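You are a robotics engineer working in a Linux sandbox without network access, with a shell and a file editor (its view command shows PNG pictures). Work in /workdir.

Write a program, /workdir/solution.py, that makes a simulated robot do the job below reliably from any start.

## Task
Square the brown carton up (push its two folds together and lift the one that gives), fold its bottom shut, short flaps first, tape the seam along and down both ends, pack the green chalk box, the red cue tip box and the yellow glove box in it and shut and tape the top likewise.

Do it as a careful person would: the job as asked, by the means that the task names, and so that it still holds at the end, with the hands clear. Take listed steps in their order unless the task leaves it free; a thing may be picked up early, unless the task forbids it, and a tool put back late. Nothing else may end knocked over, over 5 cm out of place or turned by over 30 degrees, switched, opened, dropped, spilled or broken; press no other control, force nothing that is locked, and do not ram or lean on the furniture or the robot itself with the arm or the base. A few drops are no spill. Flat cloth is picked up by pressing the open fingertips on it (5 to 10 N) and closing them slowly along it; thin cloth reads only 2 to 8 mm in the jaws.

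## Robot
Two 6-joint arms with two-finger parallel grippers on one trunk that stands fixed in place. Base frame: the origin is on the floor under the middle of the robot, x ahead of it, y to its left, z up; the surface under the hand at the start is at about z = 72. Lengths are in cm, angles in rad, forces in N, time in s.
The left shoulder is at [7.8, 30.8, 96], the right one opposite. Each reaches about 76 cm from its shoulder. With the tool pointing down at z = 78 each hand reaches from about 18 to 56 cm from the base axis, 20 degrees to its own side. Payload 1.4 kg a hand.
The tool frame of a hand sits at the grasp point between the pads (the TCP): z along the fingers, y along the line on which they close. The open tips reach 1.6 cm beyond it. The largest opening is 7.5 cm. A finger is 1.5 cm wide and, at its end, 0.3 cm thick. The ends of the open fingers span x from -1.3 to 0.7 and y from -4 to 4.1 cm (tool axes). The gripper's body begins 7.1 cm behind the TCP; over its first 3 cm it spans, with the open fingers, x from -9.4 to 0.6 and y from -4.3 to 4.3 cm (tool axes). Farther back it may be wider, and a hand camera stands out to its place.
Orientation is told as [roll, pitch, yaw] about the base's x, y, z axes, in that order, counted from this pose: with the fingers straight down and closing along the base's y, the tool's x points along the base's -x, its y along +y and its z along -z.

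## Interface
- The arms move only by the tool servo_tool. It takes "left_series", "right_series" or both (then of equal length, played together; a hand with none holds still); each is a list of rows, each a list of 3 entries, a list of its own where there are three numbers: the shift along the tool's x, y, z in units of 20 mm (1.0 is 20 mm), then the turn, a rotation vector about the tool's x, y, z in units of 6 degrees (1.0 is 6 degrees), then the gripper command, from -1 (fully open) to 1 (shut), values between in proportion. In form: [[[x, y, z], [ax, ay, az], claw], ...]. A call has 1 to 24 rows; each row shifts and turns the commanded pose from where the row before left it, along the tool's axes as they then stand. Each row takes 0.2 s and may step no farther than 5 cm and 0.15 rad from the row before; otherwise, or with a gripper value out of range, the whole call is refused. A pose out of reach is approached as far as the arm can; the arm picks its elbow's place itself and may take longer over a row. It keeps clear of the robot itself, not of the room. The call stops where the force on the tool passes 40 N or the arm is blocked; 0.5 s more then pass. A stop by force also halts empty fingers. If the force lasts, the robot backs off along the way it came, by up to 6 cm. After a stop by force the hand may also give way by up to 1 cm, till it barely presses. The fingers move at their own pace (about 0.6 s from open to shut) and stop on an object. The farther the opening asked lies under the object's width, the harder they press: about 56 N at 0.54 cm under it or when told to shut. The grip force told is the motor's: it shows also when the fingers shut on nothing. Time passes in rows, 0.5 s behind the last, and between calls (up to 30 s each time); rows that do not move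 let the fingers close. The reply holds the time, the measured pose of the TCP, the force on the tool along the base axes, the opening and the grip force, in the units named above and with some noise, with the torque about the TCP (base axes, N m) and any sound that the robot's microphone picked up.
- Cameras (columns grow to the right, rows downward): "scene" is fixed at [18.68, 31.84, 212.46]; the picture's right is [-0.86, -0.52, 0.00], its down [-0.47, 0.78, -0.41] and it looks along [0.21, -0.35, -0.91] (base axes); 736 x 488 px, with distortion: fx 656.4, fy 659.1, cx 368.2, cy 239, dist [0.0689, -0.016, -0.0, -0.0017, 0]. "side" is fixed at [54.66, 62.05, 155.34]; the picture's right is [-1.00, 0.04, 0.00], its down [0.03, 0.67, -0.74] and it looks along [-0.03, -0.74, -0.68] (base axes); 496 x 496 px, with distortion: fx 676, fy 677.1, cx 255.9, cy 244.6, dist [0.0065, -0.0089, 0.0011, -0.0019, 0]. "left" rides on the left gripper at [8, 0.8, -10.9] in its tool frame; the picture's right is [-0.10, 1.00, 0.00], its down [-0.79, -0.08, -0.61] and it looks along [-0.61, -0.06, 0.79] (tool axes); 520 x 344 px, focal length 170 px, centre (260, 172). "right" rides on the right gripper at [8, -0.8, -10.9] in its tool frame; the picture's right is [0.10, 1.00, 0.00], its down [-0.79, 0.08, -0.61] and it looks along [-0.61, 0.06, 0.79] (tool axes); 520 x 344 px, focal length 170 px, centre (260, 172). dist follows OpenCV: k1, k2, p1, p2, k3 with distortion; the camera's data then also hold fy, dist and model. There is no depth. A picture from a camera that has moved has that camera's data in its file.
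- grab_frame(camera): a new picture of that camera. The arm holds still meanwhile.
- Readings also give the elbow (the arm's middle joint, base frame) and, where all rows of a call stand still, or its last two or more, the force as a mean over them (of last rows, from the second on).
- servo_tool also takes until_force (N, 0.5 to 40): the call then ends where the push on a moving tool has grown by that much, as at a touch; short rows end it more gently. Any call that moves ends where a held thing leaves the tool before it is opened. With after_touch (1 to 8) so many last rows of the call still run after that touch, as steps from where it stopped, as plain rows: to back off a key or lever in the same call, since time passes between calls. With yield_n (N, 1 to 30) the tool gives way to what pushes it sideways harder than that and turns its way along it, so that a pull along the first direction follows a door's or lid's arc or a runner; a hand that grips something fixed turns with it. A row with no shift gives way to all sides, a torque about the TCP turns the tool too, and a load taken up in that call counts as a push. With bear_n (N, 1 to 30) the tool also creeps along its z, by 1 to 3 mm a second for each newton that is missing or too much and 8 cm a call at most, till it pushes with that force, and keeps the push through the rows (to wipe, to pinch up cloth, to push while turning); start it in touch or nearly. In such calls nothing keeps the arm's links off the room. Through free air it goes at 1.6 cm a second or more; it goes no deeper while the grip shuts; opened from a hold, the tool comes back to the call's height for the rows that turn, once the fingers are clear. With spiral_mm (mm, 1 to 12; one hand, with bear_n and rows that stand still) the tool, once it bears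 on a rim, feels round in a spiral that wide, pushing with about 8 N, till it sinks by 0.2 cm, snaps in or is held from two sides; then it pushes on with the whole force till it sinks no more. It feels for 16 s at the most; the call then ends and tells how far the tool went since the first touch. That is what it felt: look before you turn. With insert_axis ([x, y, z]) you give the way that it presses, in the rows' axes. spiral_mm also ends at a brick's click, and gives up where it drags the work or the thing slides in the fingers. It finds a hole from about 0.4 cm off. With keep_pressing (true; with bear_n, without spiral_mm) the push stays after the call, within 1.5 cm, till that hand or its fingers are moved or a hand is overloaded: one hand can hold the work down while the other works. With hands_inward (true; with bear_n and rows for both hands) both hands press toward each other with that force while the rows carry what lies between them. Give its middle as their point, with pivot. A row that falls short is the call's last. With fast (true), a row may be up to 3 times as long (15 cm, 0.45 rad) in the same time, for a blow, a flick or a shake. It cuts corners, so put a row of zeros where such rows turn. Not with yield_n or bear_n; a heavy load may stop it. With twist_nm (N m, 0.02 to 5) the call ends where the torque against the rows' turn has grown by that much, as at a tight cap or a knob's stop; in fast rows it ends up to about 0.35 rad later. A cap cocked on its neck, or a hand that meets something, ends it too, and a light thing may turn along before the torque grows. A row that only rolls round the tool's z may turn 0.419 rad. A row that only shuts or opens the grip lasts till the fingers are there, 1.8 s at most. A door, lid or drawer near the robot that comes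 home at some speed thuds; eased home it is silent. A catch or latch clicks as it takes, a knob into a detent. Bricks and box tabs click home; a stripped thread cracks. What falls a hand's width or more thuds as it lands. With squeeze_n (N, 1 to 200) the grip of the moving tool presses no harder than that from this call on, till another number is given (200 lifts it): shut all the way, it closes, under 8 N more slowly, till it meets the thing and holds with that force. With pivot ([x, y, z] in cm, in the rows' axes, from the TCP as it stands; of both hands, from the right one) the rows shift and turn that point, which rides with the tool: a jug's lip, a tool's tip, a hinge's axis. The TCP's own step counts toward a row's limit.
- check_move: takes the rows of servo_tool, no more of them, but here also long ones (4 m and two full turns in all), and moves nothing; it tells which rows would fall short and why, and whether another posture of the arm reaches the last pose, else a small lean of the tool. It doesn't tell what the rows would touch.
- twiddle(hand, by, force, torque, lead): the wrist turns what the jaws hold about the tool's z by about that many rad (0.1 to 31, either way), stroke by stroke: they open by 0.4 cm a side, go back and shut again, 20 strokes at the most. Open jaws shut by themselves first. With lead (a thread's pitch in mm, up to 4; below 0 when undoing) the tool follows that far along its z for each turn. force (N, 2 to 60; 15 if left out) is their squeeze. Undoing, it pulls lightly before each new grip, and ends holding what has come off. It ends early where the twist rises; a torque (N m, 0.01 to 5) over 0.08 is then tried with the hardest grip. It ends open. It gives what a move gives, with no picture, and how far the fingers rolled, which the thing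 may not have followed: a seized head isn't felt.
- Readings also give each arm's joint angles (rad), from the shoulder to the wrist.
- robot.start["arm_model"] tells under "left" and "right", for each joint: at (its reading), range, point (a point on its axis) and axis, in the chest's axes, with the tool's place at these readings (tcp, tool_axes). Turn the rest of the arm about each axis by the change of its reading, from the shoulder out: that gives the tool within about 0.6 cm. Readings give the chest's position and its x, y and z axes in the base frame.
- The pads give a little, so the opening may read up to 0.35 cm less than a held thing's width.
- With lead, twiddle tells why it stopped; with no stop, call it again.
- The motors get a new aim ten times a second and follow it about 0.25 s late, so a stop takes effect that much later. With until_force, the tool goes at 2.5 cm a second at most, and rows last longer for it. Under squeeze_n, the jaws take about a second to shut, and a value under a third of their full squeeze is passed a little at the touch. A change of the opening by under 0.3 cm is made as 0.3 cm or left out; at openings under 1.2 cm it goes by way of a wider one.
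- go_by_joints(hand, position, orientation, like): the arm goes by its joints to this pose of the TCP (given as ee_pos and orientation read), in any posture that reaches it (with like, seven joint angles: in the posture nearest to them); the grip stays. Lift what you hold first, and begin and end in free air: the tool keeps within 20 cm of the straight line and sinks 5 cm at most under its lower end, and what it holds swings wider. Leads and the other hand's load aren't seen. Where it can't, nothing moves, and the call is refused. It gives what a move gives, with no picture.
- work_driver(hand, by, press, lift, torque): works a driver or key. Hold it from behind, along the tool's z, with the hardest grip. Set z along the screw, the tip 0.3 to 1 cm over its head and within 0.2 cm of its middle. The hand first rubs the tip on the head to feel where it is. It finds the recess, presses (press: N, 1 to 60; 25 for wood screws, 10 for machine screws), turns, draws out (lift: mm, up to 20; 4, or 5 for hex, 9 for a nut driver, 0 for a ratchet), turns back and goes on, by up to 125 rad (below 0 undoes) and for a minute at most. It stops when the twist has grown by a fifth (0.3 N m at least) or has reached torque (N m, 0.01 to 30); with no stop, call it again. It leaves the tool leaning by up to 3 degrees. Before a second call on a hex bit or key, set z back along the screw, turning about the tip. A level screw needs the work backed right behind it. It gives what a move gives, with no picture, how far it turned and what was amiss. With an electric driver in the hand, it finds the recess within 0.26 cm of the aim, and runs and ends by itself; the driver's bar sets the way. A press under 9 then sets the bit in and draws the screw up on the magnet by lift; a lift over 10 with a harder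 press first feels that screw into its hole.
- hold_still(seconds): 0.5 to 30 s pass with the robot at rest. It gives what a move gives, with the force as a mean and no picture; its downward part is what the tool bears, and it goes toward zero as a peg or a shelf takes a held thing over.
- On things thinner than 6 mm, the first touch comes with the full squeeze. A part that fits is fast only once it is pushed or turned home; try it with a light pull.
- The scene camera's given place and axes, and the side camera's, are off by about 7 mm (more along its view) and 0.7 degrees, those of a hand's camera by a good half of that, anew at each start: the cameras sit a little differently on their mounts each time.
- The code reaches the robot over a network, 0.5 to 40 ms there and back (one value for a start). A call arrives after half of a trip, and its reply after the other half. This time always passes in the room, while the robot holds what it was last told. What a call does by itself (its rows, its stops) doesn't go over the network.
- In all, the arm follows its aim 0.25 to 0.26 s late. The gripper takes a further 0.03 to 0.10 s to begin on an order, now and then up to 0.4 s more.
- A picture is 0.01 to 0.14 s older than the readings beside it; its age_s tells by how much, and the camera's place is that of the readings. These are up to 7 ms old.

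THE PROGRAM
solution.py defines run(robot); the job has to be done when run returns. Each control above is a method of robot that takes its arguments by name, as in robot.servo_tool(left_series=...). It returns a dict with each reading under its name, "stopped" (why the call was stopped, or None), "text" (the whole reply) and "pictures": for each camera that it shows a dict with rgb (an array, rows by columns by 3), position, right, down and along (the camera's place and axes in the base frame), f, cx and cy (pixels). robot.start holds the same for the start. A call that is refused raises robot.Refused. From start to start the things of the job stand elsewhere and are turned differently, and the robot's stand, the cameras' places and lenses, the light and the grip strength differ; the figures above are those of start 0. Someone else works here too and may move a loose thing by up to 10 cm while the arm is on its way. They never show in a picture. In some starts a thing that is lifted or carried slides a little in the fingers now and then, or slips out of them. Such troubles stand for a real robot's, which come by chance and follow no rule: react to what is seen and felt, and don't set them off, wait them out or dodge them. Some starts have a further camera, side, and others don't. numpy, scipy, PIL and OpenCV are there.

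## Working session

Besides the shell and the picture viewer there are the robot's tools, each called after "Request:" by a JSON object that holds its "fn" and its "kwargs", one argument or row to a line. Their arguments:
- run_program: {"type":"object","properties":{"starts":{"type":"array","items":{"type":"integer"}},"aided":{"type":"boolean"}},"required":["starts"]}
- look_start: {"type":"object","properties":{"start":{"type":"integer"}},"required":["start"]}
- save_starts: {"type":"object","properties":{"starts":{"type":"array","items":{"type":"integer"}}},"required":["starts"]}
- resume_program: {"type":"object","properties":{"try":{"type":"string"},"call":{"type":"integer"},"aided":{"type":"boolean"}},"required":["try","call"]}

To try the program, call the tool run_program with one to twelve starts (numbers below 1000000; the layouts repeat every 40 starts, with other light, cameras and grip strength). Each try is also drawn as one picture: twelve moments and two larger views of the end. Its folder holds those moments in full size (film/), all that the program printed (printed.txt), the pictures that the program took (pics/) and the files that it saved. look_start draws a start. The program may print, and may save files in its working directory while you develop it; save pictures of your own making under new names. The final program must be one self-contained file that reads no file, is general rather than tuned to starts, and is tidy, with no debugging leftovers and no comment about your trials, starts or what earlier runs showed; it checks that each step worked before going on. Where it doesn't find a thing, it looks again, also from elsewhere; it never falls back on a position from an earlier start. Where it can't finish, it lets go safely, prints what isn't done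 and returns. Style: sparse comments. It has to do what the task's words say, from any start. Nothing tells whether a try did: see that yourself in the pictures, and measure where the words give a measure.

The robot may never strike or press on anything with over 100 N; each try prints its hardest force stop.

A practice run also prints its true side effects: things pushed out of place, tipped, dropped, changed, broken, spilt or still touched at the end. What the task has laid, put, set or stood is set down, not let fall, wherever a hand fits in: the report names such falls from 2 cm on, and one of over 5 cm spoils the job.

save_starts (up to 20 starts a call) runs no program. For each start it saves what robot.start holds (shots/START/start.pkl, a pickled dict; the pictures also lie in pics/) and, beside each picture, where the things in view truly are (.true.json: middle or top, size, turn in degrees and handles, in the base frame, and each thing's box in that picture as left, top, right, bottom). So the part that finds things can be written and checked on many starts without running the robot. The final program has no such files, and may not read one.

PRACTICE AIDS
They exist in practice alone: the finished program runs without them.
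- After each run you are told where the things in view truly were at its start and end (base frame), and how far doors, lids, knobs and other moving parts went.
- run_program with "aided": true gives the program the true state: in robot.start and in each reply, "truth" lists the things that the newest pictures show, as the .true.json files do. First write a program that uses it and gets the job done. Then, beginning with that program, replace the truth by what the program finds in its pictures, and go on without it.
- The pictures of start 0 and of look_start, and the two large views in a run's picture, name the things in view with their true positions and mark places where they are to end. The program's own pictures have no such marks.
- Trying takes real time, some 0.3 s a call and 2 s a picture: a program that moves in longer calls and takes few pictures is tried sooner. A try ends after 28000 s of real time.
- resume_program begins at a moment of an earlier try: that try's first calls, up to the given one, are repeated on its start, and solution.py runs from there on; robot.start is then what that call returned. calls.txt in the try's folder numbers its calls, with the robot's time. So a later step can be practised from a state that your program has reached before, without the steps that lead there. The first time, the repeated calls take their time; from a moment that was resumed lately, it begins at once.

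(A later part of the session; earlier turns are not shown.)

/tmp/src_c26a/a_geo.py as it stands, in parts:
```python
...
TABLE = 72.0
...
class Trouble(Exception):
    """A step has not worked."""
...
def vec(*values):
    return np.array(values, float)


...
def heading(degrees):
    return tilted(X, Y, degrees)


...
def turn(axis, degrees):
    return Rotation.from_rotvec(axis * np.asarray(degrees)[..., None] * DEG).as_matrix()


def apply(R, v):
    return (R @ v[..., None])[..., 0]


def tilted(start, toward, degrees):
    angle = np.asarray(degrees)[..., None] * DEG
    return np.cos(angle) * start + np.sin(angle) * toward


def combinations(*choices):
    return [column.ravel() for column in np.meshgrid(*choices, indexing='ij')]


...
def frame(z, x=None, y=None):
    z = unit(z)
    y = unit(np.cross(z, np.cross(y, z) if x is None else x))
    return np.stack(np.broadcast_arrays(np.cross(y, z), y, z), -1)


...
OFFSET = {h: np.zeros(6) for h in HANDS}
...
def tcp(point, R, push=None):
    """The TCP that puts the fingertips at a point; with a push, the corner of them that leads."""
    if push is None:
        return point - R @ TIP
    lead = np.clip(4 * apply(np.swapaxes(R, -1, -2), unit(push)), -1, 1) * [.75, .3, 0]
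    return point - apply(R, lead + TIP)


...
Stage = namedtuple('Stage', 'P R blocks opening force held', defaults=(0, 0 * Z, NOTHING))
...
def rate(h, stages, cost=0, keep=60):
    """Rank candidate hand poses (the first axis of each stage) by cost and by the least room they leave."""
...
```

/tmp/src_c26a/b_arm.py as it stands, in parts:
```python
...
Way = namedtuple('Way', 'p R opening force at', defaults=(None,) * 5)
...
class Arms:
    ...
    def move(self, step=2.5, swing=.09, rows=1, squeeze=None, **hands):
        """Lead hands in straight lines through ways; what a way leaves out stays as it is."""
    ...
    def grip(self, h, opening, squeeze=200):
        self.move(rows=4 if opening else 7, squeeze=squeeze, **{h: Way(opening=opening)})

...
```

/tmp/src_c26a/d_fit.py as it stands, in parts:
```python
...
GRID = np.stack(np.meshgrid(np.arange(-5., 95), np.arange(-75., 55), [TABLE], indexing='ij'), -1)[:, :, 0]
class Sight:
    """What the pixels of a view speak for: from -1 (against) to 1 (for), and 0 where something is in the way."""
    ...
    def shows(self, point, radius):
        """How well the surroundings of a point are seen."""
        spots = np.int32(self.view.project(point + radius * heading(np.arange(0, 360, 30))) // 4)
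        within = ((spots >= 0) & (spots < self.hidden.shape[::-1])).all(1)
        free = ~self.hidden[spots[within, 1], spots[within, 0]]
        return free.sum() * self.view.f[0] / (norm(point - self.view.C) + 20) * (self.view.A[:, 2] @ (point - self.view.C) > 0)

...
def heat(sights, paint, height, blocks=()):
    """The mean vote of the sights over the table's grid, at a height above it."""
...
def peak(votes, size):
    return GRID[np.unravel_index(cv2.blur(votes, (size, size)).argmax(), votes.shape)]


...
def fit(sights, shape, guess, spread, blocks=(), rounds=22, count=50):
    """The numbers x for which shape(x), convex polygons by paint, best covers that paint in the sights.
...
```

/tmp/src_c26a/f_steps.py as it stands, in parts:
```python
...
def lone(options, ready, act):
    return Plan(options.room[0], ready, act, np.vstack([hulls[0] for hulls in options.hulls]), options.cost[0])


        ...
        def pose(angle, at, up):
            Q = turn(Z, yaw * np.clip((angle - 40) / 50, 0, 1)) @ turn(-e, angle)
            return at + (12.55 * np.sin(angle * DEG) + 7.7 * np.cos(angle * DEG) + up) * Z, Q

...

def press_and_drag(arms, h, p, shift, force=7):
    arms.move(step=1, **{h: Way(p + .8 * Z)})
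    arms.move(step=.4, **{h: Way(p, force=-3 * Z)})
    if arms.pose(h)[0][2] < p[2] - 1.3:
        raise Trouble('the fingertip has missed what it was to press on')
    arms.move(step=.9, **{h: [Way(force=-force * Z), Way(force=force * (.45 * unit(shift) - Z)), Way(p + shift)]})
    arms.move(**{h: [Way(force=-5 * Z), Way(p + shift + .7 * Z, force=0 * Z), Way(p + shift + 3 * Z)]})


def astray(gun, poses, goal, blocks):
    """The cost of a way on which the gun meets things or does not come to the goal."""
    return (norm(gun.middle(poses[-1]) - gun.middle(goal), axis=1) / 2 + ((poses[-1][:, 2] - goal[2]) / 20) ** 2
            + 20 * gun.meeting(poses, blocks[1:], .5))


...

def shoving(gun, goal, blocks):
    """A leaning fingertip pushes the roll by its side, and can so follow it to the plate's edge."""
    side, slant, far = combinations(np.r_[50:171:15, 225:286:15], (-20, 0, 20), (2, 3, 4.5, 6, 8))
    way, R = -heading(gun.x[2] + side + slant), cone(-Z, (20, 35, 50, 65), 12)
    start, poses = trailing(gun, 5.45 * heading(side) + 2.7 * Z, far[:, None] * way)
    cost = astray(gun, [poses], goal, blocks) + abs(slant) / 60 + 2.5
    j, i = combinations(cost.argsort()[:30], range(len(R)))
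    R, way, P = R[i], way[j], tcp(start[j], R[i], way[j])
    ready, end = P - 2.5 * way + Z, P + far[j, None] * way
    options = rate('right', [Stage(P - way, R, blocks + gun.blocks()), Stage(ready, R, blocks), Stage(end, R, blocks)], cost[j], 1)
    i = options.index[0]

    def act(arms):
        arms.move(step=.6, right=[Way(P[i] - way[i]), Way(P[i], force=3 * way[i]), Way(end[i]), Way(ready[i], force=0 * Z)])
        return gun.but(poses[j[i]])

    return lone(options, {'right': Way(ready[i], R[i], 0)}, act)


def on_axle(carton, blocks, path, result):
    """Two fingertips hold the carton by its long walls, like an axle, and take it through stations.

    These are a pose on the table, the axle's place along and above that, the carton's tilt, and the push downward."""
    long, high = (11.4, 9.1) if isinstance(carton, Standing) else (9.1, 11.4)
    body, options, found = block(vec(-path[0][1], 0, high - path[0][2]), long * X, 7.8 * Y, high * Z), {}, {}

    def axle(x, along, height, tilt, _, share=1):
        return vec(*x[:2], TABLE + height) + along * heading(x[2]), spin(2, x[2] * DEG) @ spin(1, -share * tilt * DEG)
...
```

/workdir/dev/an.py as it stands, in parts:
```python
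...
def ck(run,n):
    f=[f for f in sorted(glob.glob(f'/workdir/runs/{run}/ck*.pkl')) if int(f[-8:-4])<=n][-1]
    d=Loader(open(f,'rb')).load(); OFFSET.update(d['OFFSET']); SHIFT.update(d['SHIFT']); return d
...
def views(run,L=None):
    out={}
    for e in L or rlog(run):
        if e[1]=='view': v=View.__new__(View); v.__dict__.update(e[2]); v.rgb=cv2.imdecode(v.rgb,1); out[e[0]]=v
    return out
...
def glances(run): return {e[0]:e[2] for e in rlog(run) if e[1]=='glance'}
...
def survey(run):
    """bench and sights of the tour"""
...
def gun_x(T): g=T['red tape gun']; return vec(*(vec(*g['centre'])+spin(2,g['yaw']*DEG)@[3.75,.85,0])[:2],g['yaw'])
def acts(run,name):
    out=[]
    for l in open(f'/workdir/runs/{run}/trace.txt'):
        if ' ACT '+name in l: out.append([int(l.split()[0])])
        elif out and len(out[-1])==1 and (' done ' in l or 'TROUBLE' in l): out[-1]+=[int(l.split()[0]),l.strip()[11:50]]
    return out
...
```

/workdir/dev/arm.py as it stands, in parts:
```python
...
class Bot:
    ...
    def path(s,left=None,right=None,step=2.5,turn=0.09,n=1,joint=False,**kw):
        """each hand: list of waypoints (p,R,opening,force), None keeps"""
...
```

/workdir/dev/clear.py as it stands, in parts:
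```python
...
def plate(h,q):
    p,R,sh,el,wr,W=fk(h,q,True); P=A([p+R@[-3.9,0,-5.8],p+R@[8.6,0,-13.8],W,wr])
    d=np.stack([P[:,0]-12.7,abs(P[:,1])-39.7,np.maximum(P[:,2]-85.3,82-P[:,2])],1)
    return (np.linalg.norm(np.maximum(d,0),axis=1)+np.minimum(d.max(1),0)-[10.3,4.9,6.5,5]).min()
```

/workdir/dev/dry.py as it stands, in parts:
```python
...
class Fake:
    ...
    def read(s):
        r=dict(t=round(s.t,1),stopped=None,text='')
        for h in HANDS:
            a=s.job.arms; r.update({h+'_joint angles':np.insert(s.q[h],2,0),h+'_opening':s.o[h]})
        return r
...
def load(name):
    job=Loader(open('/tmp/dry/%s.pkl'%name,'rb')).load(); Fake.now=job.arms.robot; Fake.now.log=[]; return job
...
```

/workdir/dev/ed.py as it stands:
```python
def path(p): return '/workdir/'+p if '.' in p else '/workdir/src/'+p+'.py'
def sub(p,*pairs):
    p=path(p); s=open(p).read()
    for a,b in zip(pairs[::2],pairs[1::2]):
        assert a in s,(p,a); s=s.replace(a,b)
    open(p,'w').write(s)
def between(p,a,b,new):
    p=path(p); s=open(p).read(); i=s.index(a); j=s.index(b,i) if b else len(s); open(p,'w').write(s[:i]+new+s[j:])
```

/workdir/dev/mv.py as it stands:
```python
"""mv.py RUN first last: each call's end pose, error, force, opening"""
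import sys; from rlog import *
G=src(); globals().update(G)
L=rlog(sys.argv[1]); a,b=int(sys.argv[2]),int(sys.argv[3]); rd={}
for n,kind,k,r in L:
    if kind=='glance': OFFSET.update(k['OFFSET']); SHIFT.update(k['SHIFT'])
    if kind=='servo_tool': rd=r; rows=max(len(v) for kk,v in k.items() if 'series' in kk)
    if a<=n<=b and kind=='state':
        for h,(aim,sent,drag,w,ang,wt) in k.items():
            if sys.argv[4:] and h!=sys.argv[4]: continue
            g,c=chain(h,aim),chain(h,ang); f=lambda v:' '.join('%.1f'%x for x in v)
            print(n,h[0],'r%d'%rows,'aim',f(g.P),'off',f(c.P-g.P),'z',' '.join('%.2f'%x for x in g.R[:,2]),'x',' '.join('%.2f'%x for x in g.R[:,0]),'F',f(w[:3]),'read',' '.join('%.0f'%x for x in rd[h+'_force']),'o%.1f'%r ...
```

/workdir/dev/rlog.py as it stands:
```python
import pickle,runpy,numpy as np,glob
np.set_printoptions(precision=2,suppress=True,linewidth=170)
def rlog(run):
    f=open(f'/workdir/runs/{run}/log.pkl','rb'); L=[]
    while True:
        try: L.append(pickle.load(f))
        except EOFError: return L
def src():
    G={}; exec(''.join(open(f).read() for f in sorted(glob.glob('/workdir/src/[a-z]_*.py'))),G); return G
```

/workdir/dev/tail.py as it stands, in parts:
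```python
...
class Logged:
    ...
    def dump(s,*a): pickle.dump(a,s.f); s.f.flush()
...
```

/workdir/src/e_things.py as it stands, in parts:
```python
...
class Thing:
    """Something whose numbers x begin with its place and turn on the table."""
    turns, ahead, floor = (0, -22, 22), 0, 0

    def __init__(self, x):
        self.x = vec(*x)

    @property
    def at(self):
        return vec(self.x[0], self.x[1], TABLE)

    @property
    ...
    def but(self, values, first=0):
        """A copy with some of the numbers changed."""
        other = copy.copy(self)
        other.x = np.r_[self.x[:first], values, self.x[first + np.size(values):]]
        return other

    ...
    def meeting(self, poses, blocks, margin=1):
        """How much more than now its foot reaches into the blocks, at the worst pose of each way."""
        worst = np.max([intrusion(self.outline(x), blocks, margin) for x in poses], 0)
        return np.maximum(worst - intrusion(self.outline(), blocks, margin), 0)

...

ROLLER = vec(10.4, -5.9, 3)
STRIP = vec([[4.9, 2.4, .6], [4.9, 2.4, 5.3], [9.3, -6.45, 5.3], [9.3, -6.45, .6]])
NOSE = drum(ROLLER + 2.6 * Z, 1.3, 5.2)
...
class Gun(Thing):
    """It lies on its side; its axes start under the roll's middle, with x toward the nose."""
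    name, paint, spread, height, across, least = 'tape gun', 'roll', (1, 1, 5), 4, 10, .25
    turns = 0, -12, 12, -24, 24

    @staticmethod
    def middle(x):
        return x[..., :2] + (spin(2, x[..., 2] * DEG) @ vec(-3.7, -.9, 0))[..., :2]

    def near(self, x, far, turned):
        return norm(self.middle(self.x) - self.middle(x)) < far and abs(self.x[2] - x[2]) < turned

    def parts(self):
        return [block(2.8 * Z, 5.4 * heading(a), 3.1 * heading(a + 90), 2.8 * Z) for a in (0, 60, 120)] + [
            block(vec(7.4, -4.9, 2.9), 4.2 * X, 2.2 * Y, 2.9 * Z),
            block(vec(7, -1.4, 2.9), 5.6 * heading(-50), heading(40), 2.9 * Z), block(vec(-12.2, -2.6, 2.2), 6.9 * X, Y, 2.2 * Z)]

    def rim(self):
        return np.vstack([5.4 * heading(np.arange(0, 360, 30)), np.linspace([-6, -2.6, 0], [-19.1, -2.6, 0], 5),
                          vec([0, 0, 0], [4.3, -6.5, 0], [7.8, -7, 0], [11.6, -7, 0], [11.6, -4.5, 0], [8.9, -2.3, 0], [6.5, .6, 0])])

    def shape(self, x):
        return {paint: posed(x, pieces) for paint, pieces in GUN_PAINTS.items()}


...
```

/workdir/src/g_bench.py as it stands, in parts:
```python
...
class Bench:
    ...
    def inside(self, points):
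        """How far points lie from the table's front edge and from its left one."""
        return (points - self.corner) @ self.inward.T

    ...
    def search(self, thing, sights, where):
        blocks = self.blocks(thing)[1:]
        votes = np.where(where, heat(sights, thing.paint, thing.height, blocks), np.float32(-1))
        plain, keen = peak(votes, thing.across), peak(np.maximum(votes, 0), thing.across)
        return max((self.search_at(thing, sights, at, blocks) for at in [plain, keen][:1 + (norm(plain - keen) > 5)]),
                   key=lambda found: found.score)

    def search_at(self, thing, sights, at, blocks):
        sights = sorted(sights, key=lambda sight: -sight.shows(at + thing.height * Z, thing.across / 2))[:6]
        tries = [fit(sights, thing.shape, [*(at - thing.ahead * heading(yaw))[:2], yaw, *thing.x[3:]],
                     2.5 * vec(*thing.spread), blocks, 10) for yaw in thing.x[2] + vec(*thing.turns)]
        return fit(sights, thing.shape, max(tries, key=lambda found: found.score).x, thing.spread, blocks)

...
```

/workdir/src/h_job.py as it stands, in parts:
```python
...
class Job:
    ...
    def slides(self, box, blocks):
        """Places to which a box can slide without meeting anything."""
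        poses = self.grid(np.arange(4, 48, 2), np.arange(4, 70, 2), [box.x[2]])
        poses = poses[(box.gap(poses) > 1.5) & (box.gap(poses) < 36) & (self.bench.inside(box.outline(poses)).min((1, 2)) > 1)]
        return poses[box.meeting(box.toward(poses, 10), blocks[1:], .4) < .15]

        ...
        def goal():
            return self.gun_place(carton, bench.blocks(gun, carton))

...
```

View /workdir/v/a.jpg

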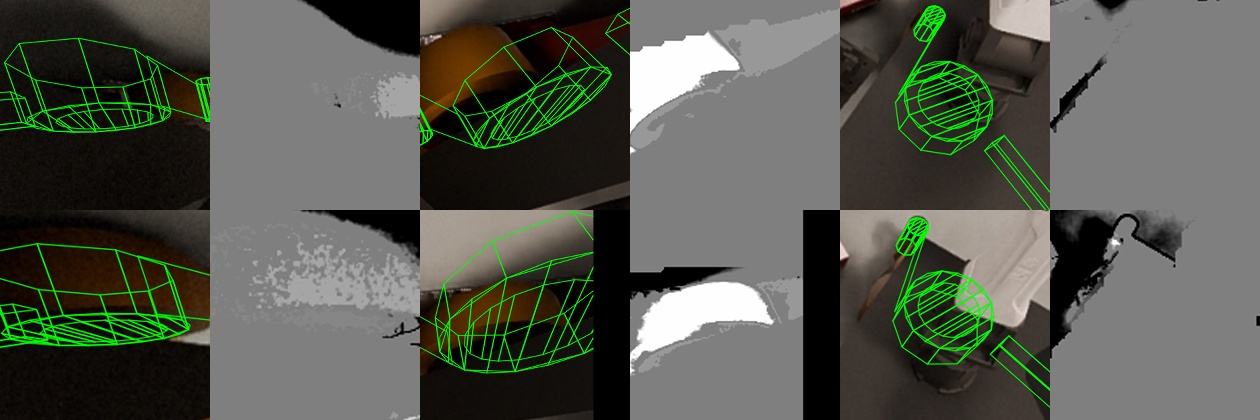

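```bash
cd /workdir && cat > /tmp/q30.py <<'EOF'
import glob,re,numpy as np
for f in sorted(glob.glob('/workdir/runs/1[12]*/trace.txt')):
    out=[]
    for l in open(f):
        m=re.search(r'(\d+) +\d+ +(see|find) tape gun (\S*) ?\[(.*?)\] err \[(.*?)\](.*)',l)
        if m and m[3]!='None' and 'old' not in m[6]:
            e=np.array(m[5].split(),float)
            if np.hypot(*e[:2])>2 or abs(e[2])>8: out.append('%s@%s %s'%(m[2],m[1],np.round(e).astype(int)))
    if out: print(f.split('/')[3],*out[:5])
EOF
dev/py /tmp/q30.py; grep -h "find tape gun" runs/1[12]*_start{134,150,155,174,190,195,214,230,235,254}/trace.txt 2>/dev/null | cut -c12-130; sed -n 31,40p dev/an.py | cut -c1-250; ls runs/*/log.pkl | cut -d/ -f2 | tr '\n' ' '
```

```text
113_start134 see@59 [-5  6 28] find@59 [-5  6 28]
113_start139 see@660 [-1  0 -8] see@682 [-1  0 -8] see@726 [-1  0 -8]
115_start134 see@59 [-6  5 55]
115_start174 see@59 [-5  6 45] see@65 [-2  1  4] find@65 [-2  1  4]
116_start150 find@54 [-5  7 24]
116_start155 see@221 [-2  1  1] see@230 [-2  1  3] see@234 [-2  2  2]
116_start174 see@67 [-6  6 47] find@67 [-6  6 47]
119_start214 see@909 [-1 -1 -8]
124_start230 find@54 [-4  7 21] see@348 [-7 -1 41] see@359 [-8 -1 37] see@389 [-2 -1  7] see@446 [-4 -3 23]
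124_start231 see@303 [  0   0 -14]
124_start254 see@654 [-4 12 34] see@674 [-6  8 41] see@684 [-5  7 40] see@965 [-4 -1 18] see@975 [-2  0  8]
  find tape gun [3.5 -33.7 -32.5] err [-4.8 5.6 27.5] z2.9 tilt0 f0.68/0.9
  find tape gun [7.2 -37.9 -59.1] err [-1.1 1.4 0.9] z2.9 tilt0 f0.54/1.5
  find tape gun [7.0 -32.7 -18.8] err [-4.8 7.3 24.2] z2.9 tilt0 f0.88/2.3
  find tape gun [10.9 -36.7 -46.1] err [-1.4 0.5 -1.1] z2.9 tilt0 f0.68/1.9
  find tape gun [6.5 -38.5 -56.3] err [-1.8 0.9 3.7] z2.9 tilt0 f0.60/1.7
  find tape gun [2.3 -33.3 -13.2] err [-6.1 6.0 46.8] z2.9 tilt0 f0.68/1.0
  find tape gun [11.0 -40.5 -42.1] err [-0.8 -0.5 0.9] z2.9 tilt0 f0.64/2.2
  find tape gun [11.1 -37.2 -45.5] err [-1.3 0.1 -0.5] z2.9 tilt0 f0.79/2.4
  find tape gun [8.0 -39.1 -59.6] err [-0.3 0.2 0.4] z2.9 tilt0 f0.85/1.4
  find tape gun [7.5 -32.8 -22.2] err [-4.3 7.1 20.8] z2.9 tilt0 f0.87/2.1
  find tape gun [11.6 -37.2 -46.5] err [-0.8 0.1 -1.5] z2.9 tilt0 f0.81/2.5
  find tape gun [8.2 -39.3 -60.0] err [-0.1 0.0 0.0] z2.9 tilt0 f0.84/1.4
def survey(run):
    """bench and sights of the tour"""
    d=ck(run,max(n for n in [int(f[-8:-4]) for f in glob.glob(f'/workdir/runs/{run}/ck*.pkl')] if n<60)); b=d['job'].bench; V=list(views(run).values())[:23]
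    for v in V: v.C,v.A=v.told; OFFSET0={h:OFFSET[h].copy() for h in HANDS}
    S={h:SHIFT[h].copy() for h in HANDS}
    for v in V:
        if v.camera in HANDS:
            h=v.camera; at,axes=b.eyes.mount[h]; C,A=v.told; v.told=C,A
        v.C,v.A=b.eyes.locate(v,b.eyes.fix[v.camera])
    return d,b,[Sight(v,b.white[v.camera]) for v in V]
024_start2 071_start14 072_start0 072_start13 072_start2 072_start3 075_start13 075_start2 075_start3 076_start3 076_start6 077_start9 078_start13 079_start3 080_start2 081_start12 081_start3 081_start6 083_start13 084_start13 085_start13 086_start13 087_start10 088_start10 089_start10 090_start11 091_start11 092_start11 093_start10 093_start18 093_start3 093_start7 096_start46 097_start46 098_start46 099_start45 100_start46 101_start47 102_start47 104_start89 106_start99 108_start99 110_start131 111_start130 116_start142 116_start143 116_start144 116_start145 116_start146 116_start147 116_start150 116_start155 116_start172 116_start173 116_start174 118_start145 119_start188 119_start189 119_start190 119_start191 119_start192 119_start193 119_start194 119_start195 119_start196 119_start197 119_start214 121_start192 122_start197 123_start195 124_start228 124_start230 124_start231 124_start232 124_start233 124_start235 124_start236 124_start238 124_start239 124_start254 125_start254 126_start254 
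```

```bash
cd /workdir && cat > /tmp/q31.py <<'EOF'
from an import *
import time
cases=[]
for run in ('116_start150','116_start174','124_start230','119_start190','119_start214','124_start254','124_start235','116_start155'):
    d,b,S=survey(run); x=gun_x(d['T']) if 'red tape gun' in d['T'] else None
    if x is None: x=gun_x([g for g in glances(run).values() if 'red tape gun' in g['T']][0]['T'])
    back,along=np.moveaxis(b.inside(GRID),-1,0); b.fixed.pop(); b.loose=[t for t in b.loose if not isinstance(t,Gun)]
    cases.append((run+' find',S,b.blocks()[1:],(back>0)&(back<42)&(along>45)&(GRID[...,1]<-20)&(GRID[...,0]>7),-45,x,dict(OFFSET)))
for run,ns in (('124_start230',(343,348,389,446)),('124_start254',(335,654,674,965)),('124_start231',(303,))):
    L=rlog(run); V=views(run,L); G=glances(run)
    for n in ns:
        ck(run,n); g=G[n]; S=[Sight(V[k],g['white'][V[k].camera]) for k in sorted(k for k in V if k<=n)[-3:]]; x=gun_x(g['T'])
        cases.append((run+' %d'%n,S,g['blocks'][1:],norm(GRID[...,:2]-g['before'][:2],axis=-1)<16,g['before'][2],x,dict(OFFSET)))
pickle.dump([(c[0],[s.__dict__|{'view':s.view.__dict__} for s in c[1]],*c[2:]) for c in cases],open('/tmp/guncases.pkl','wb'))
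for name,S,blocks,where,yaw,x,_ in cases:
    gun=Gun([0,0,yaw]); votes=np.where(where,heat(S,'roll',4,blocks),np.float32(-1)); at=peak(votes,10); keen=peak(np.maximum(votes,0),10)
    s=sorted(S,key=lambda s:-s.shows(at+4*Z,5))[:6]; t=fit(s,gun.shape,x,gun.spread,blocks); w=fit(s,gun.shape,x+[-5,7,25],gun.spread,blocks)
    print(name[4:],'peak',np.round(at[:2]-x[:2]),'keen',np.round(keen[:2]-x[:2]),'true',np.round(t.x-x,1),'%.0f'%t.score,'wrong',np.round(w.x-x),'%.0f'%w.score)
EOF
time dev/py /tmp/q31.py; ls -la /tmp/guncases.pkl
```

```text
Traceback (most recent call last):
  File "/tmp/q31.py", line 5, in <module>
    d,b,S=survey(run); x=gun_x(d['T']) if 'red tape gun' in d['T'] else None
          ~~~~~~^^^^^
  File "/workdir/dev/an.py", line 40, in survey
    return d,b,[Sight(v,b.white[v.camera]) for v in V]
                        ~~~~~~~^^^^^^^^^^
KeyError: 'left'

real	0m3.140s
user	0m2.774s
sys	0m0.339s
ls: cannot access '/tmp/guncases.pkl': No such file or directory
```

```bash
cd /workdir && sed -i "s/for run in ('116_start150','116_start174','124_start230'/for run in ('116_start150','124_start230'/" /tmp/q31.py && time dev/py /tmp/q31.py 2>&1 | tail -20; ls -la /tmp/guncases.pkl
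```

```text
Traceback (most recent call last):
  File "/tmp/q31.py", line 5, in <module>
    d,b,S=survey(run); x=gun_x(d['T']) if 'red tape gun' in d['T'] else None
          ~~~~~~^^^^^
  File "/workdir/dev/an.py", line 40, in survey
    return d,b,[Sight(v,b.white[v.camera]) for v in V]
                        ~~~~~~~^^^^^^^^^^
KeyError: 'left'
real	0m7.410s
user	0m6.641s
sys	0m0.760s
ls: cannot access '/tmp/guncases.pkl': No such file or directory
```

```bash
cd /workdir && sed -i "s/d=ck(run,max(n for n in \(.*\) if n<60))/d=ck(run,min(n for n in \1 if n>0))/" dev/an.py && time dev/py /tmp/q31.py 2>&1 | tail -20; ls -la /tmp/guncases.pkl
```

```text
start150 find peak [ 1. -0.] keen [ 1. -0.] true [-0.9 -0.2 -0.2] 278 wrong [-5.  8. 24.] 241
start230 find peak [1. 1.] keen [1. 1.] true [-0.8 -0.2  1.2] 176 wrong [-5.  8. 25.] 157
start190 find peak [ 1. -0.] keen [ 1. -0.] true [-0.6 -0.6  0.9] 219 wrong [-5.  7. 30.] 163
start214 find peak [17. 14.] keen [2. 0.] true [-0.7  0.2  1.5] 103 wrong [-4.  7. 43.] 89
start254 find peak [17. 14.] keen [ 3. -1.] true [-0.1  0.2  0.7] 102 wrong [-3.  8. 42.] 87
start235 find peak [1. 1.] keen [1. 1.] true [-0.6  0.2 -0.5] 379 wrong [-6.  6. 34.] 200
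start155 find peak [1. 2.] keen [1. 1.] true [-1.1  0.6  0.2] 376 wrong [-7.  6. 43.] 184
start230 343 peak [-2. -2.] keen [ 0. -3.] true [-0.3 -0.3  0.7] 213 wrong [-7. -1. 38.] 212
start230 348 peak [-2. -2.] keen [-1. -3.] true [-0.6 -0.2  2.6] 217 wrong [-7. -0. 37.] 228
start230 389 peak [-1. -3.] keen [ 1. -6.] true [-0.7 -0.4  1.5] 207 wrong [-8.  4. 17.] 142
start230 446 peak [-1. -3.] keen [ 1. -7.] true [-0.5 -0.3  1.5] 197 wrong [-8.  4. 17.] 138
start254 335 peak [-0.  1.] keen [-0. -6.] true [-0.1  0.   1.7] 115 wrong [-6.  7. 23.] 89
start254 654 peak [2. 2.] keen [2. 3.] true [-0.7  0.9  0.8] 137 wrong [-4. 11. 34.] 163
start254 674 peak [2. 5.] keen [3. 3.] true [ 0.  -0.1 -2.6] 126 wrong [-4.  9. 32.] 224
start254 965 peak [-1. -3.] keen [-0. -9.] true [-0.7  0.3  3.4] 121 wrong [-11.   8.   2.] 100
start231 303 peak [3. 2.] keen [1. 2.] true [-0.2  0.5 -0.7] 85 wrong [-9.  5. 23.] -1
-rw-r--r-- 1 agent agent 605212070 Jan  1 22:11 /tmp/guncases.pkl
real	0m57.572s
user	0m55.103s
sys	0m2.455s
```

```bash
cd /workdir && cat > /tmp/q32.py <<'EOF'
from an import *
def mk(cls,d): o=cls.__new__(cls); o.__dict__.update(d); return o
for name,S,blocks,where,yaw,x,off in pickle.load(open('/tmp/guncases.pkl','rb')):
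    S=[mk(Sight,s|{'view':mk(View,s['view'])}) for s in S]; OFFSET.update(off)
    gun=Gun([0,0,yaw]); votes=np.where(where,heat(S,'roll',4,blocks),np.float32(-1)); plain=peak(votes,10); keen=peak(np.maximum(votes,0),10); out=[]
    for roam in (.9,1.4):
        F=[]
        for at in [plain,keen][:1+(norm(plain-keen)>5)]:
            s=sorted(S,key=lambda s:-s.shows(at+4*Z,5))[:6]
            tries=[fit(s,gun.shape,[*at[:2],y],roam*vec(*gun.spread),blocks,10) for y in yaw+vec(*gun.turns)]
            F.append(fit(s,gun.shape,max(tries,key=lambda f:f.score).x,gun.spread,blocks))
        f=max(F,key=lambda f:f.score); out.append('%s s%.0f f%.2f'%(np.round(f.x-x),f.score,f.fill))
    print(name[4:],*out,sep=' | ')
EOF
time dev/py /tmp/q32.py; grep -n "tape gun" runs/124_start254/trace.txt | awk '$2>=640 && $2<=690' | cut -c1-150;  grep -n "tape gun" runs/124_start231/trace.txt | awk '$2>=290 && $2<=330' | cut -c1-150
```

```text
start150 find | [-1. -0. -0.] s281 f0.72 | [-1. -0. -0.] s281 f0.72
start230 find | [-1. -0.  1.] s177 f0.65 | [-1. -0.  1.] s177 f0.65
start190 find | [-1. -1.  1.] s220 f0.77 | [-1. -1.  1.] s220 f0.77
start214 find | [-1.  0.  3.] s160 f0.79 | [-1.  0.  3.] s160 f0.79
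start254 find | [-0.  0.  2.] s179 f0.84 | [-0.  0.  2.] s179 f0.84
start235 find | [-1.  0. -0.] s381 f0.87 | [-1.  0. -0.] s381 f0.87
start155 find | [-1.  1.  0.] s380 f0.87 | [-1.  1.  0.] s380 f0.87
start230 343 | [-0. -0.  1.] s210 f0.93 | [-0. -0.  1.] s213 f0.93
start230 348 | [-1. -0.  3.] s215 f0.85 | [-1. -0.  3.] s215 f0.85
start230 389 | [-1. -0.  2.] s206 f0.85 | [-1. -0.  2.] s206 f0.86
start230 446 | [-1. -0.  3.] s197 f0.86 | [-1. -0.  3.] s197 f0.86
start254 335 | [-0. -0.  2.] s115 f0.84 | [-0.  0.  2.] s115 f0.84
start254 654 | [-1.  1.  1.] s138 f0.92 | [-1.  1.  1.] s138 f0.92
start254 674 | [-4.  9. 36.] s220 f0.96 | [-3. 10. 27.] s218 f0.92
start254 965 | [-1.  0.  3.] s122 f0.90 | [-1.  0.  3.] s122 f0.90
start231 303 | [-0.  0. -1.] s85 f0.73 | [-0.  0. -1.] s85 f0.73
200: 649  1516   see tape gun None [8.4 -38.8 -48.8] err [-0.7 0.1 2.2] z2.9 tilt0 f0.97/0.5 cpu1.0
201: 654  1522   see tape gun off16.0 [4.9 -27.0 -16.5] err [-4.2 11.9 34.5] z2.9 tilt0 f0.95/0.9 f0.93/1.3 cpu9.8
204: 663  1544   see tape gun None [4.9 -27.0 -16.5] err [-4.2 11.9 34.5] z2.9 tilt0 f0.69/0.6 f0.94/0.9 cpu5.1
205: 668  1555   see tape gun None [4.9 -27.0 -16.5] err [-4.2 11.9 34.5] z2.9 tilt0 f0.53/1.1 f0.93/1.6 cpu10.0
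206: 674  1577   see tape gun off5.9 [3.5 -30.7 -10.4] err [-5.6 8.2 40.6] z2.9 tilt0 f0.95/2.3 f0.95/2.3 cpu10.2
209: 684  1606   see tape gun off1.3 [3.7 -31.8 -11.4] err [-5.4 7.1 39.6] z2.9 tilt0 f0.93/0.8 cpu1.1
73: 297   610   see tape gun None [30.7 -42.2 -90.6] err [13.9 -0.1 -32.6] z2.9 tilt0 f0.70/1.2 f0.74/1.2 cpu5.3
74: 303   627   see tape gun off20.3 [16.4 -41.5 -72.0] err [-0.4 0.5 -14.0] z2.9 tilt0 f0.69/2.1 f0.70/2.1 cpu10.3
76: 307   640   see tape gun None [16.4 -41.5 -72.0] err [-0.4 0.5 -14.0] z2.9 tilt0 f0.63/0.9 cpu1.1
77: 312   646   see tape gun off4.9 [16.3 -41.7 -58.1] err [-0.5 0.3 -0.1] z2.9 tilt0 f0.79/1.5 f0.79/1.5 cpu5.5
79: 316   656   see tape gun off0.2 [16.3 -41.6 -57.4] err [-0.5 0.4 0.6] z2.9 tilt0 f0.63/1.0 cpu1.1
82: 325   676   see tape gun None [32.4 -39.5 -66.5] err [14.6 3.7 -23.5] z2.9 tilt0 f-0.10/1.4 f0.74/1.0 cpu9.0
83: 330   689   see tape gun off22.3 [17.3 -42.8 -43.7] err [-0.5 0.5 -0.7] z2.9 tilt0 f-0.18/2.2 f0.66/2.3 cpu16.5
real	2m57.397s
user	2m57.240s
sys	0m1.298s
```

```bash
cd /workdir && rm /tmp/guncases.pkl; cat > /tmp/q33.py <<'EOF'
from an import *
for run in sorted(os.path.basename(f) for f in glob.glob('/workdir/runs/124_*')+glob.glob('/workdir/runs/119_*')):
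    G={k:g for k,g in glances(run).items() if g['cls']=='Gun'}; out=[]
    for a,b,_ in acts(run,'nudging'):
        n0=max(k for k in G if k<=a); n1=min(k for k in G if k>=b); x0,x1=gun_x(G[n0]['T']),gun_x(G[n1]['T']); w=G[n1]['before']-G[n0]['d']['x']; d=x1-x0
        out.append('%d:%.0f/%.0f,%+.0f/%+.0f'%(a,norm(d[:2]),norm(w[:2]),d[2],w[2]))
    print(run[9:],*out)
EOF
dev/py /tmp/q33.py; dev/py dev/mv.py 124_start231 286 293 right | cut -c1-200
```

```text
188 276:6/11,-14/-87 291:2/3,-11/-82 304:0/2,-1/-81 317:0/2,-1/-81 330:2/3,-1/-80 343:6/6,-30/-40 358:0/2,-1/-29 386:3/4,-16/-29 824:3/6,+18/+74 837:1/4,+1/+58 850:1/3,+2/+56 863:2/2,+7/+54 877:0/1,+4/+48 891:0/0,+2/+45 910:1/3,+3/+40 923:0/3,+0/+38 937:0/3,+3/+38 950:0/3,+1/+36 964:0/3,+4/+34 978:0/2,+1/+30
189 280:11/12,-8/-11 294:5/6,-10/-21 699:10/11,+17/+18
190 417:11/12,-37/-60 430:6/7,-3/-0 482:5/7,-6/-31 495:7/7,+0/-0 960:5/5,+26/+54 973:1/0,+18/+28
191 231:12/22,+54/+0
192 208:13/14,+3/+1
193 233:10/12,-33/-40 248:4/4,-6/-10
194 256:1/3,-18/-70 269:4/6,-20/-61 282:3/3,-7/-40 296:7/8,+4/+1 721:9/9,+26/+39
195
196 312:4/6,-21/-49 325:6/8,+0/+0 873:9/10,+18/+21
197 225:12/14,-24/-41 238:8/8,+0/+0 755:20/21,+16/+16
214 368:7/6,-31/-36 382:8/9,-6/-10 395:18/19,+9/+10 868:19/19,+3/+6
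228 288:7/8,-41/-42 301:4/4,-23/-33 315:2/3,-19/-31 909:3/6,+11/+39 922:3/3,+14/+34 936:1/0,+42/+56 955:0/0,+14/+19 969:1/2,+0/+1
230
231 287:2/16,+3/-30 316:2/16,+15/-9 340:11/12,-40/-40 758:10/10,+15/+17 773:3/4,+5/-1
232 208:14/14,-3/-2 631:13/14,+9/-0
233 228:7/9,-20/-61 241:3/4,-32/-57 751:8/9,+33/+47 764:1/1,+17/+21
235 273:16/17,-38/-41 770:18/18,+45/+48
236 464:8/8,-29/-33 535:6/7,-2/-0 989:12/13,+25/+28
238 270:10/13,-9/-40 284:5/5,-13/-23 297:1/0,-23/-21 726:17/18,+26/+42
239 229:7/10,-64/-30 243:7/7,+9/+8 257:0/1,+0/+2 286:0/0,+5/+9 299:0/0,+2/+10 312:0/0,+4/+10 326:0/1,+0/+2 339:0/0,+7/+9 352:0/0,+7/+10 365:1/2,+5/+8 831:12/13,+7/+24 844:2/1,+12/+17
254
287 r r12 aim 18.1 -40.1 82.0 off -0.0 -0.1 -0.1 z 0.00 -0.00 -1.00 x -1.00 0.00 -0.00 F 0.0 0.0 0.0 read 2 -4 -2 o6.0
288 r r2 aim 18.1 -40.1 80.0 off -0.2 -0.1 -0.0 z 0.00 -0.00 -1.00 x -1.00 0.00 -0.00 F 0.0 0.0 0.0 read -2 -1 3 o6.0
289 r r6 aim 18.1 -40.1 79.0 off 0.1 -0.1 0.3 z 0.00 -0.00 -1.00 x -1.00 0.00 -0.00 F 0.0 0.0 -8.0 read -2 -0 17 o6.0
290 r r21 aim 33.5 -43.8 79.0 off 1.7 -0.9 -0.9 z -0.00 0.00 -1.00 x -0.87 0.50 0.00 F 2.9 -0.7 -8.0 read -7 2 1 o6.0
291 r r8 aim 33.5 -43.8 82.0 off 0.1 0.0 0.2 z 0.00 -0.00 -1.00 x -0.87 0.50 -0.00 F 0.0 0.0 0.0 read -1 0 -3 o6.0
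```

```bash
cd /workdir && cp -r src /tmp/src_c27a && cat > /tmp/e4.py <<'EOF'
from ed import *
s=open('/workdir/src/f_steps.py').read()
a,b,c=s.index('def press_and_drag'),s.index('def astray'),s.index('# ---',s.index('def shoving')) if '# ---' in s[s.index('def shoving'):s.index('def on_axle')] else s.index('def on_axle')
drag=s[a:b]
new='''# The shares of the shift and of the turn that are made, and a detour on the way.
COURSES = np.vstack([np.c_[np.transpose(combinations((1, .85, .7, .5, .25), (1, .6, .2))), np.zeros((15, 3))],
                     [[share, share, *far * heading(a)] for a in (-90, -45, 0, 45) for share, far in ((1, 4), (1, 7), (.5, 4))]])


def led(gun, goal, blocks, course, hold, R, turning):
    """Five poses of the gun on its course, those of a hand that goes with it, and the cost of meeting things or falling short."""
    change, detour = COURSES[:, [0, 0, 1]] * (goal - gun.x), COURSES[:, 2:]
    most = turning * sum(norm(change[:, :2] / 2 + side * detour[:, :2], axis=1) + .1 for side in (1, -1))
    change[:, 2] = np.clip(change[:, 2], -most, most)
    poses = np.array([gun.x + u * change + (1 - abs(2 * u - 1)) * detour for u in np.linspace(0, 1, 5)])
    cost = (norm(gun.middle(poses[-1]) - gun.middle(goal), axis=1) / 2 + ((poses[-1, :, 2] - goal[2]) / 20) ** 2
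            + 20 * gun.meeting(poses, blocks[1:], .5) + norm(detour, axis=1) / 8)
    Q = np.array([turn(Z, x[:, 2] - gun.x[2]) for x in poses])[:, course]
    return poses[:, course], poses[:, course] * [1, 1, 0] + TABLE * Z + apply(Q, hold), Q @ R, cost[course]


def nudging(gun, goal, blocks):
    """Two fingertips press on the roll and drag the gun toward a pose; it turns only while it slides."""
    way, out, lean, course = combinations(np.arange(0, 360, 22.5), (0, 3.3, -3.3), (-28, -14, 0, 14, 28), range(len(COURSES)))
    R = frame(tilted(-Z, heading(way), lean), x=heading(way))
    poses, P, R, cost = led(gun, goal, blocks, course, tcp(out[:, None] * heading(way) + 5.4 * Z, R, -Z), R, 4)
    options = rate('right', [Stage(P[0] + 3 * Z, R[0], blocks + gun.blocks(), 6)]
                   + [Stage(P[k], R[k], blocks, 6, -8 * Z) for k in (0, 2, 4)], cost + abs(out) / 3 + abs(lean) / 40, 1)
    i = options.index[0]
    ways = [Way(p, r) for p, r in zip(P[:, i], R[:, i])]

    def act(arms):
        arms.move(step=1, right=Way(ways[0].p + Z))
        arms.move(step=.4, right=ways[0]._replace(force=-8 * Z))
        arms.move(step=.8, swing=.06, right=[b._replace(force=-8 * Z + 3 * (b.p - a.p) / max(norm(b.p - a.p), 1))
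                                             for a, b in zip(ways, ways[1:])])
        arms.move(right=[Way(force=-5 * Z), Way(ways[-1].p + Z, force=0 * Z), Way(ways[-1].p + 3 * Z)])
        return gun.but(poses[-1, i])

    return lone(options, {'right': Way(ways[0].p + 3 * Z, ways[0].R, 6)}, act)


def towing(gun, goal, blocks, reluctance):
    """The fingers take the gun by the neck behind its roller and slide it; that is in reach when the roll is under the plate."""
    flip, lean, aside, course = combinations((26, 206), (-30, -15, 0, 15, 30), (-12, 0, 12), range(len(COURSES)))
    across = heading(gun.x[2] + flip)
    R = frame(tilted(tilted(-Z, np.cross(across, Z), lean), across, aside), y=across)
    poses, P, R, cost = led(gun, goal, blocks, course, gun.axes @ NECK + .7 * R[..., 0] - .6 * R[..., 2], R, 200)
    options = rate('right', [Stage(p, r, blocks, 4.2) for p, r in zip([P[0] + 3.5 * Z, *P, P[4] + 3.5 * Z], [R[0], *R, R[4]])],
                   cost + abs(lean) / 30 + abs(aside) / 12 + reluctance, 1)
    i = options.index[0]
    ways = [Way(p, r) for p, r in zip(P[:, i], R[:, i])]

    def act(arms):
        for p in (ways[0].p + Z, ways[0].p):
            arms.move(step=.5, right=Way(p))
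            if arms.pose('right')[0][2] > p[2] + .65:
                raise Trouble('a finger has come down on the gun')
        arms.grip('right', 0, 25)
        arms.move(step=.8, swing=.06, right=ways[1:])
        arms.grip('right', 4.2)
        arms.move(step=1, right=Way(ways[-1].p + 3.5 * Z))
        return gun.but(poses[-1, i])

    return lone(options, {'right': Way(ways[0].p + 3.5 * Z, ways[0].R, 4.2)}, act)


'''
print(repr(s[c:c+100]))
open('/workdir/src/f_steps.py','w').write(s[:a]+new+s[c:])
sub('e_things', "ROLLER = vec(10.4, -5.9, 3)\n", "ROLLER, NECK = vec(10.4, -5.9, 3), vec(8.5, -3.5, 4.4)\n",
    "    turns, ahead, floor = (0, -22, 22), 0, 0\n", "    turns, roaming, ahead, floor = (0, -22, 22), 2.5, 0, 0\n",
    "    turns = 0, -12, 12, -24, 24\n", "    turns, roaming = (0, -12, 12, -24, 24), 1.2\n")
sub('g_bench', "2.5 * vec(*thing.spread), blocks, 10)", "thing.roaming * vec(*thing.spread), blocks, 10)")
EOF
dev/py /tmp/e4.py; grep -n "^def sliding" -A20 src/f_steps.py; sed -n 33,90p dev/dry.py | cut -c1-240
```

```text
'def on_axle(carton, blocks, path, result):\n    """Two fingertips hold the carton by its long walls, '
646:def sliding(box, goal, blocks):
647-    """A fingertip presses on a box and drags it; behind its middle, unless the box is on edge and is to tip over."""
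648-    shift, plans = vec(*goal[:2], TABLE) - box.at, []
649-    pull, R = unit(shift), tacky(cone(-Z, (0, 20, 35, 45, 55, 65), 24))
650-    R, ahead = R[R[:, 2, 1] > -.65], (.5 if box.on_edge else -1.3) * np.clip(2 * pull @ box.axes[:, 1], -1, 1)
651-    P, cost = tcp(box.at + box.height * Z + ahead * box.axes[:, 1], R, -Z), 2 * R[:, 2, 2] + 2 + (R[:, 2, 2] > -.6)
652-    for h in HANDS:
653-        options = rate(h, [Stage(P + 2.5 * Z, R, blocks), Stage(P + Z, R, blocks + box.blocks(), 0, -7 * Z)]
654-                       + [Stage(P + u * shift, R, blocks, 0, -7 * Z + 3 * pull) for u in (.5, 1)], cost, 1)
655-        i = options.index[0]
656-
657-        def act(arms, h=h, p=P[i]):
658-            press_and_drag(arms, h, p, shift, box.pressure)
659-            return box.but(goal[:2])
660-
661-        plans.append(lone(options, {h: Way(P[i] + 2.5 * Z, R[i], 0)}, act))
662-    return better(plans)
663-
664-
665-def grasps(box, flip, lean, offset):
666-    """Poses of a hand that takes a box by its long sides."""
class Stuck(Exception): pass
def say(*a):
    if os.environ.get('TB'): traceback.print_exc(limit=-3)
    r=Fake.now; r.log.append('!'+str(a[-1])[-14:].replace(' ','_'))
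    if sum(x[0]=='!' for x in r.log)==1: save(r.job,'%d_first'%r.n)
    if sum(x==r.log[-1] for x in r.log[-7:])>=3: raise Stuck(a[-1])
G['print']=say
class Saver(pickle.Pickler):
    def persistent_id(s,o):
        if isinstance(o,type) and (G.get(o.__name__) is o and o.__module__ in('builtins',Job.__module__) and o.__name__ not in dir(__builtins__) or o is Fake): return o.__name__
class Loader(pickle.Unpickler):
    def persistent_load(s,k): return globals()[k]
def save(job,name):
    os.makedirs('/tmp/dry',exist_ok=True)
    with open('/tmp/dry/%s.pkl'%name,'wb') as f: Saver(f).dump(job)
Job.troubles=0
def load(name):
    job=Loader(open('/tmp/dry/%s.pkl'%name,'rb')).load(); Fake.now=job.arms.robot; Fake.now.log=[]; return job
Arms.angles=lambda s,h: s.aim[h] if h in s.aim else np.delete(s.read[h+'_joint angles'],2)
Arms.reset=lambda s,h,f=Arms.reset:(f(s,h),s.unsure.update({h:False}))
edges=pickle.load(open('/workdir/dev/edges.pkl','rb')); edges[38]=vec(48,34,72),heading(-45)
def survey(b):
    r=b.arms.robot; T=r.T; c,e,t=util.flat(T); b.carton.x=vec(*c[:2],bearing(e),2); g=T['red tape gun']
    b.gun.x=vec(*(vec(*g['centre'])+spin(2,g['yaw']*DEG)@[3.75,.85,0])[:2],g['yaw'])
    for box in b.boxes: o=[v for k,v in T.items() if k.startswith(box.paint) and k.endswith('box')][0]; box.x=vec(*o['centre'][:2],o['yaw'])
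    for h in HANDS: b.arms.glide(**{h:[TOUR[h][-1]]})
    b.corner,away=edges[r.n]; L=T.get('carton leaflet'); tent=[]
    L=L or dict(yaw=-135,centre=b.corner+57*away+38*np.cross(away,Z))
    if L:
        w=heading(L['yaw']+90); al=np.cross(Z,w); mid=vec(*L['centre'][:2],TABLE)-9.64*w; slope=13.25*Z+7.65*w; back=4*unit(np.cross(slope,al)); back*=np.sign(back@w)
        tent=[block(mid+slope+back,23*al,slope,back),block(mid+17.5*w+13.25*Z,23*al,2.5*w,13.25*Z),block(mid+20*w-56*al+13.25*Z,23*al,5*w,13.25*Z)]
    b.furnish(away,tent); b.loose=[b.carton,b.gun,*b.boxes]; b.fence()
Bench.survey=survey
def glance(b,thing,*a): b.arms.robot.pics+=3; return 0
def identify(b,*s): b.loose[b.loose.index(b.carton)]=b.carton=s[0]; b.look(b.carton)
Bench.identify=identify; Bench.seek=lambda b,*s:s
Bench.slip=lambda b:np.zeros(3); Arms.heard=property(lambda a:'rip snap' if sys._getframe(1).f_code.co_name=='act' else 'rip',lambda a,x:None)
Bench.glance=glance; Bench.tape_seen=lambda b,c:np.ones(6)
def perform(job,thing,planner,f=Job.perform):
    def p():
        plan=planner(); r=job.arms.robot; name=plan.act.__qualname__.split('.')[0]; name='packing' if name=='picking' and job.bench.carton.__dict__.get('upright') else name; r.tag=name
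        r.log.append('%s%s:%.1f'%(name[:5] if 'fold' not in name[:4] else name[8:13],thing.name[0] if isinstance(thing,Box) else '',plan.room)); return plan
    return f(job,thing,p)
Job.perform=perform
def one(n,upto=99,first=0):
    if first: job=load('%d_%d'%(n,first)); r=Fake.now
    else: r=Fake.now=Fake(n); r.n=n; r.log=[]; r.pics=0; job=r.job=Job(r); r.start=None
    t=time.time(); ok='ok'
    for i,(name,step) in list(enumerate(job.steps()))[first:upto]:
        r.tag=name; save(job,'%d_%d'%(n,i))
        try: step()
        except (Trouble,Stuck) as e: ok='FAIL %d %s: %s'%(i,name,e); break
        except Exception: ok='CRASH '+name+traceback.format_exc()[-600:]; break
    save(job,'%d_%s'%(n,min(upto,13) if ok=='ok' else 'fail'))
    print(n,ok,'t%.0f pics%d cpu%.0f'%(r.t,r.pics,time.time()-t),' '.join(r.log)[-200:] if ok!='ok' or os.environ.get('V') else ' '.join(x for x in r.log if x[0]=='!' or float(x.split(':')[1])<0),r.warn or '',flush=True); return job
if __name__=='__main__':
    for n in sys.argv[1:]: one(int(n),int(os.environ.get('UPTO',99)),int(os.environ.get('FROM',0)))
```

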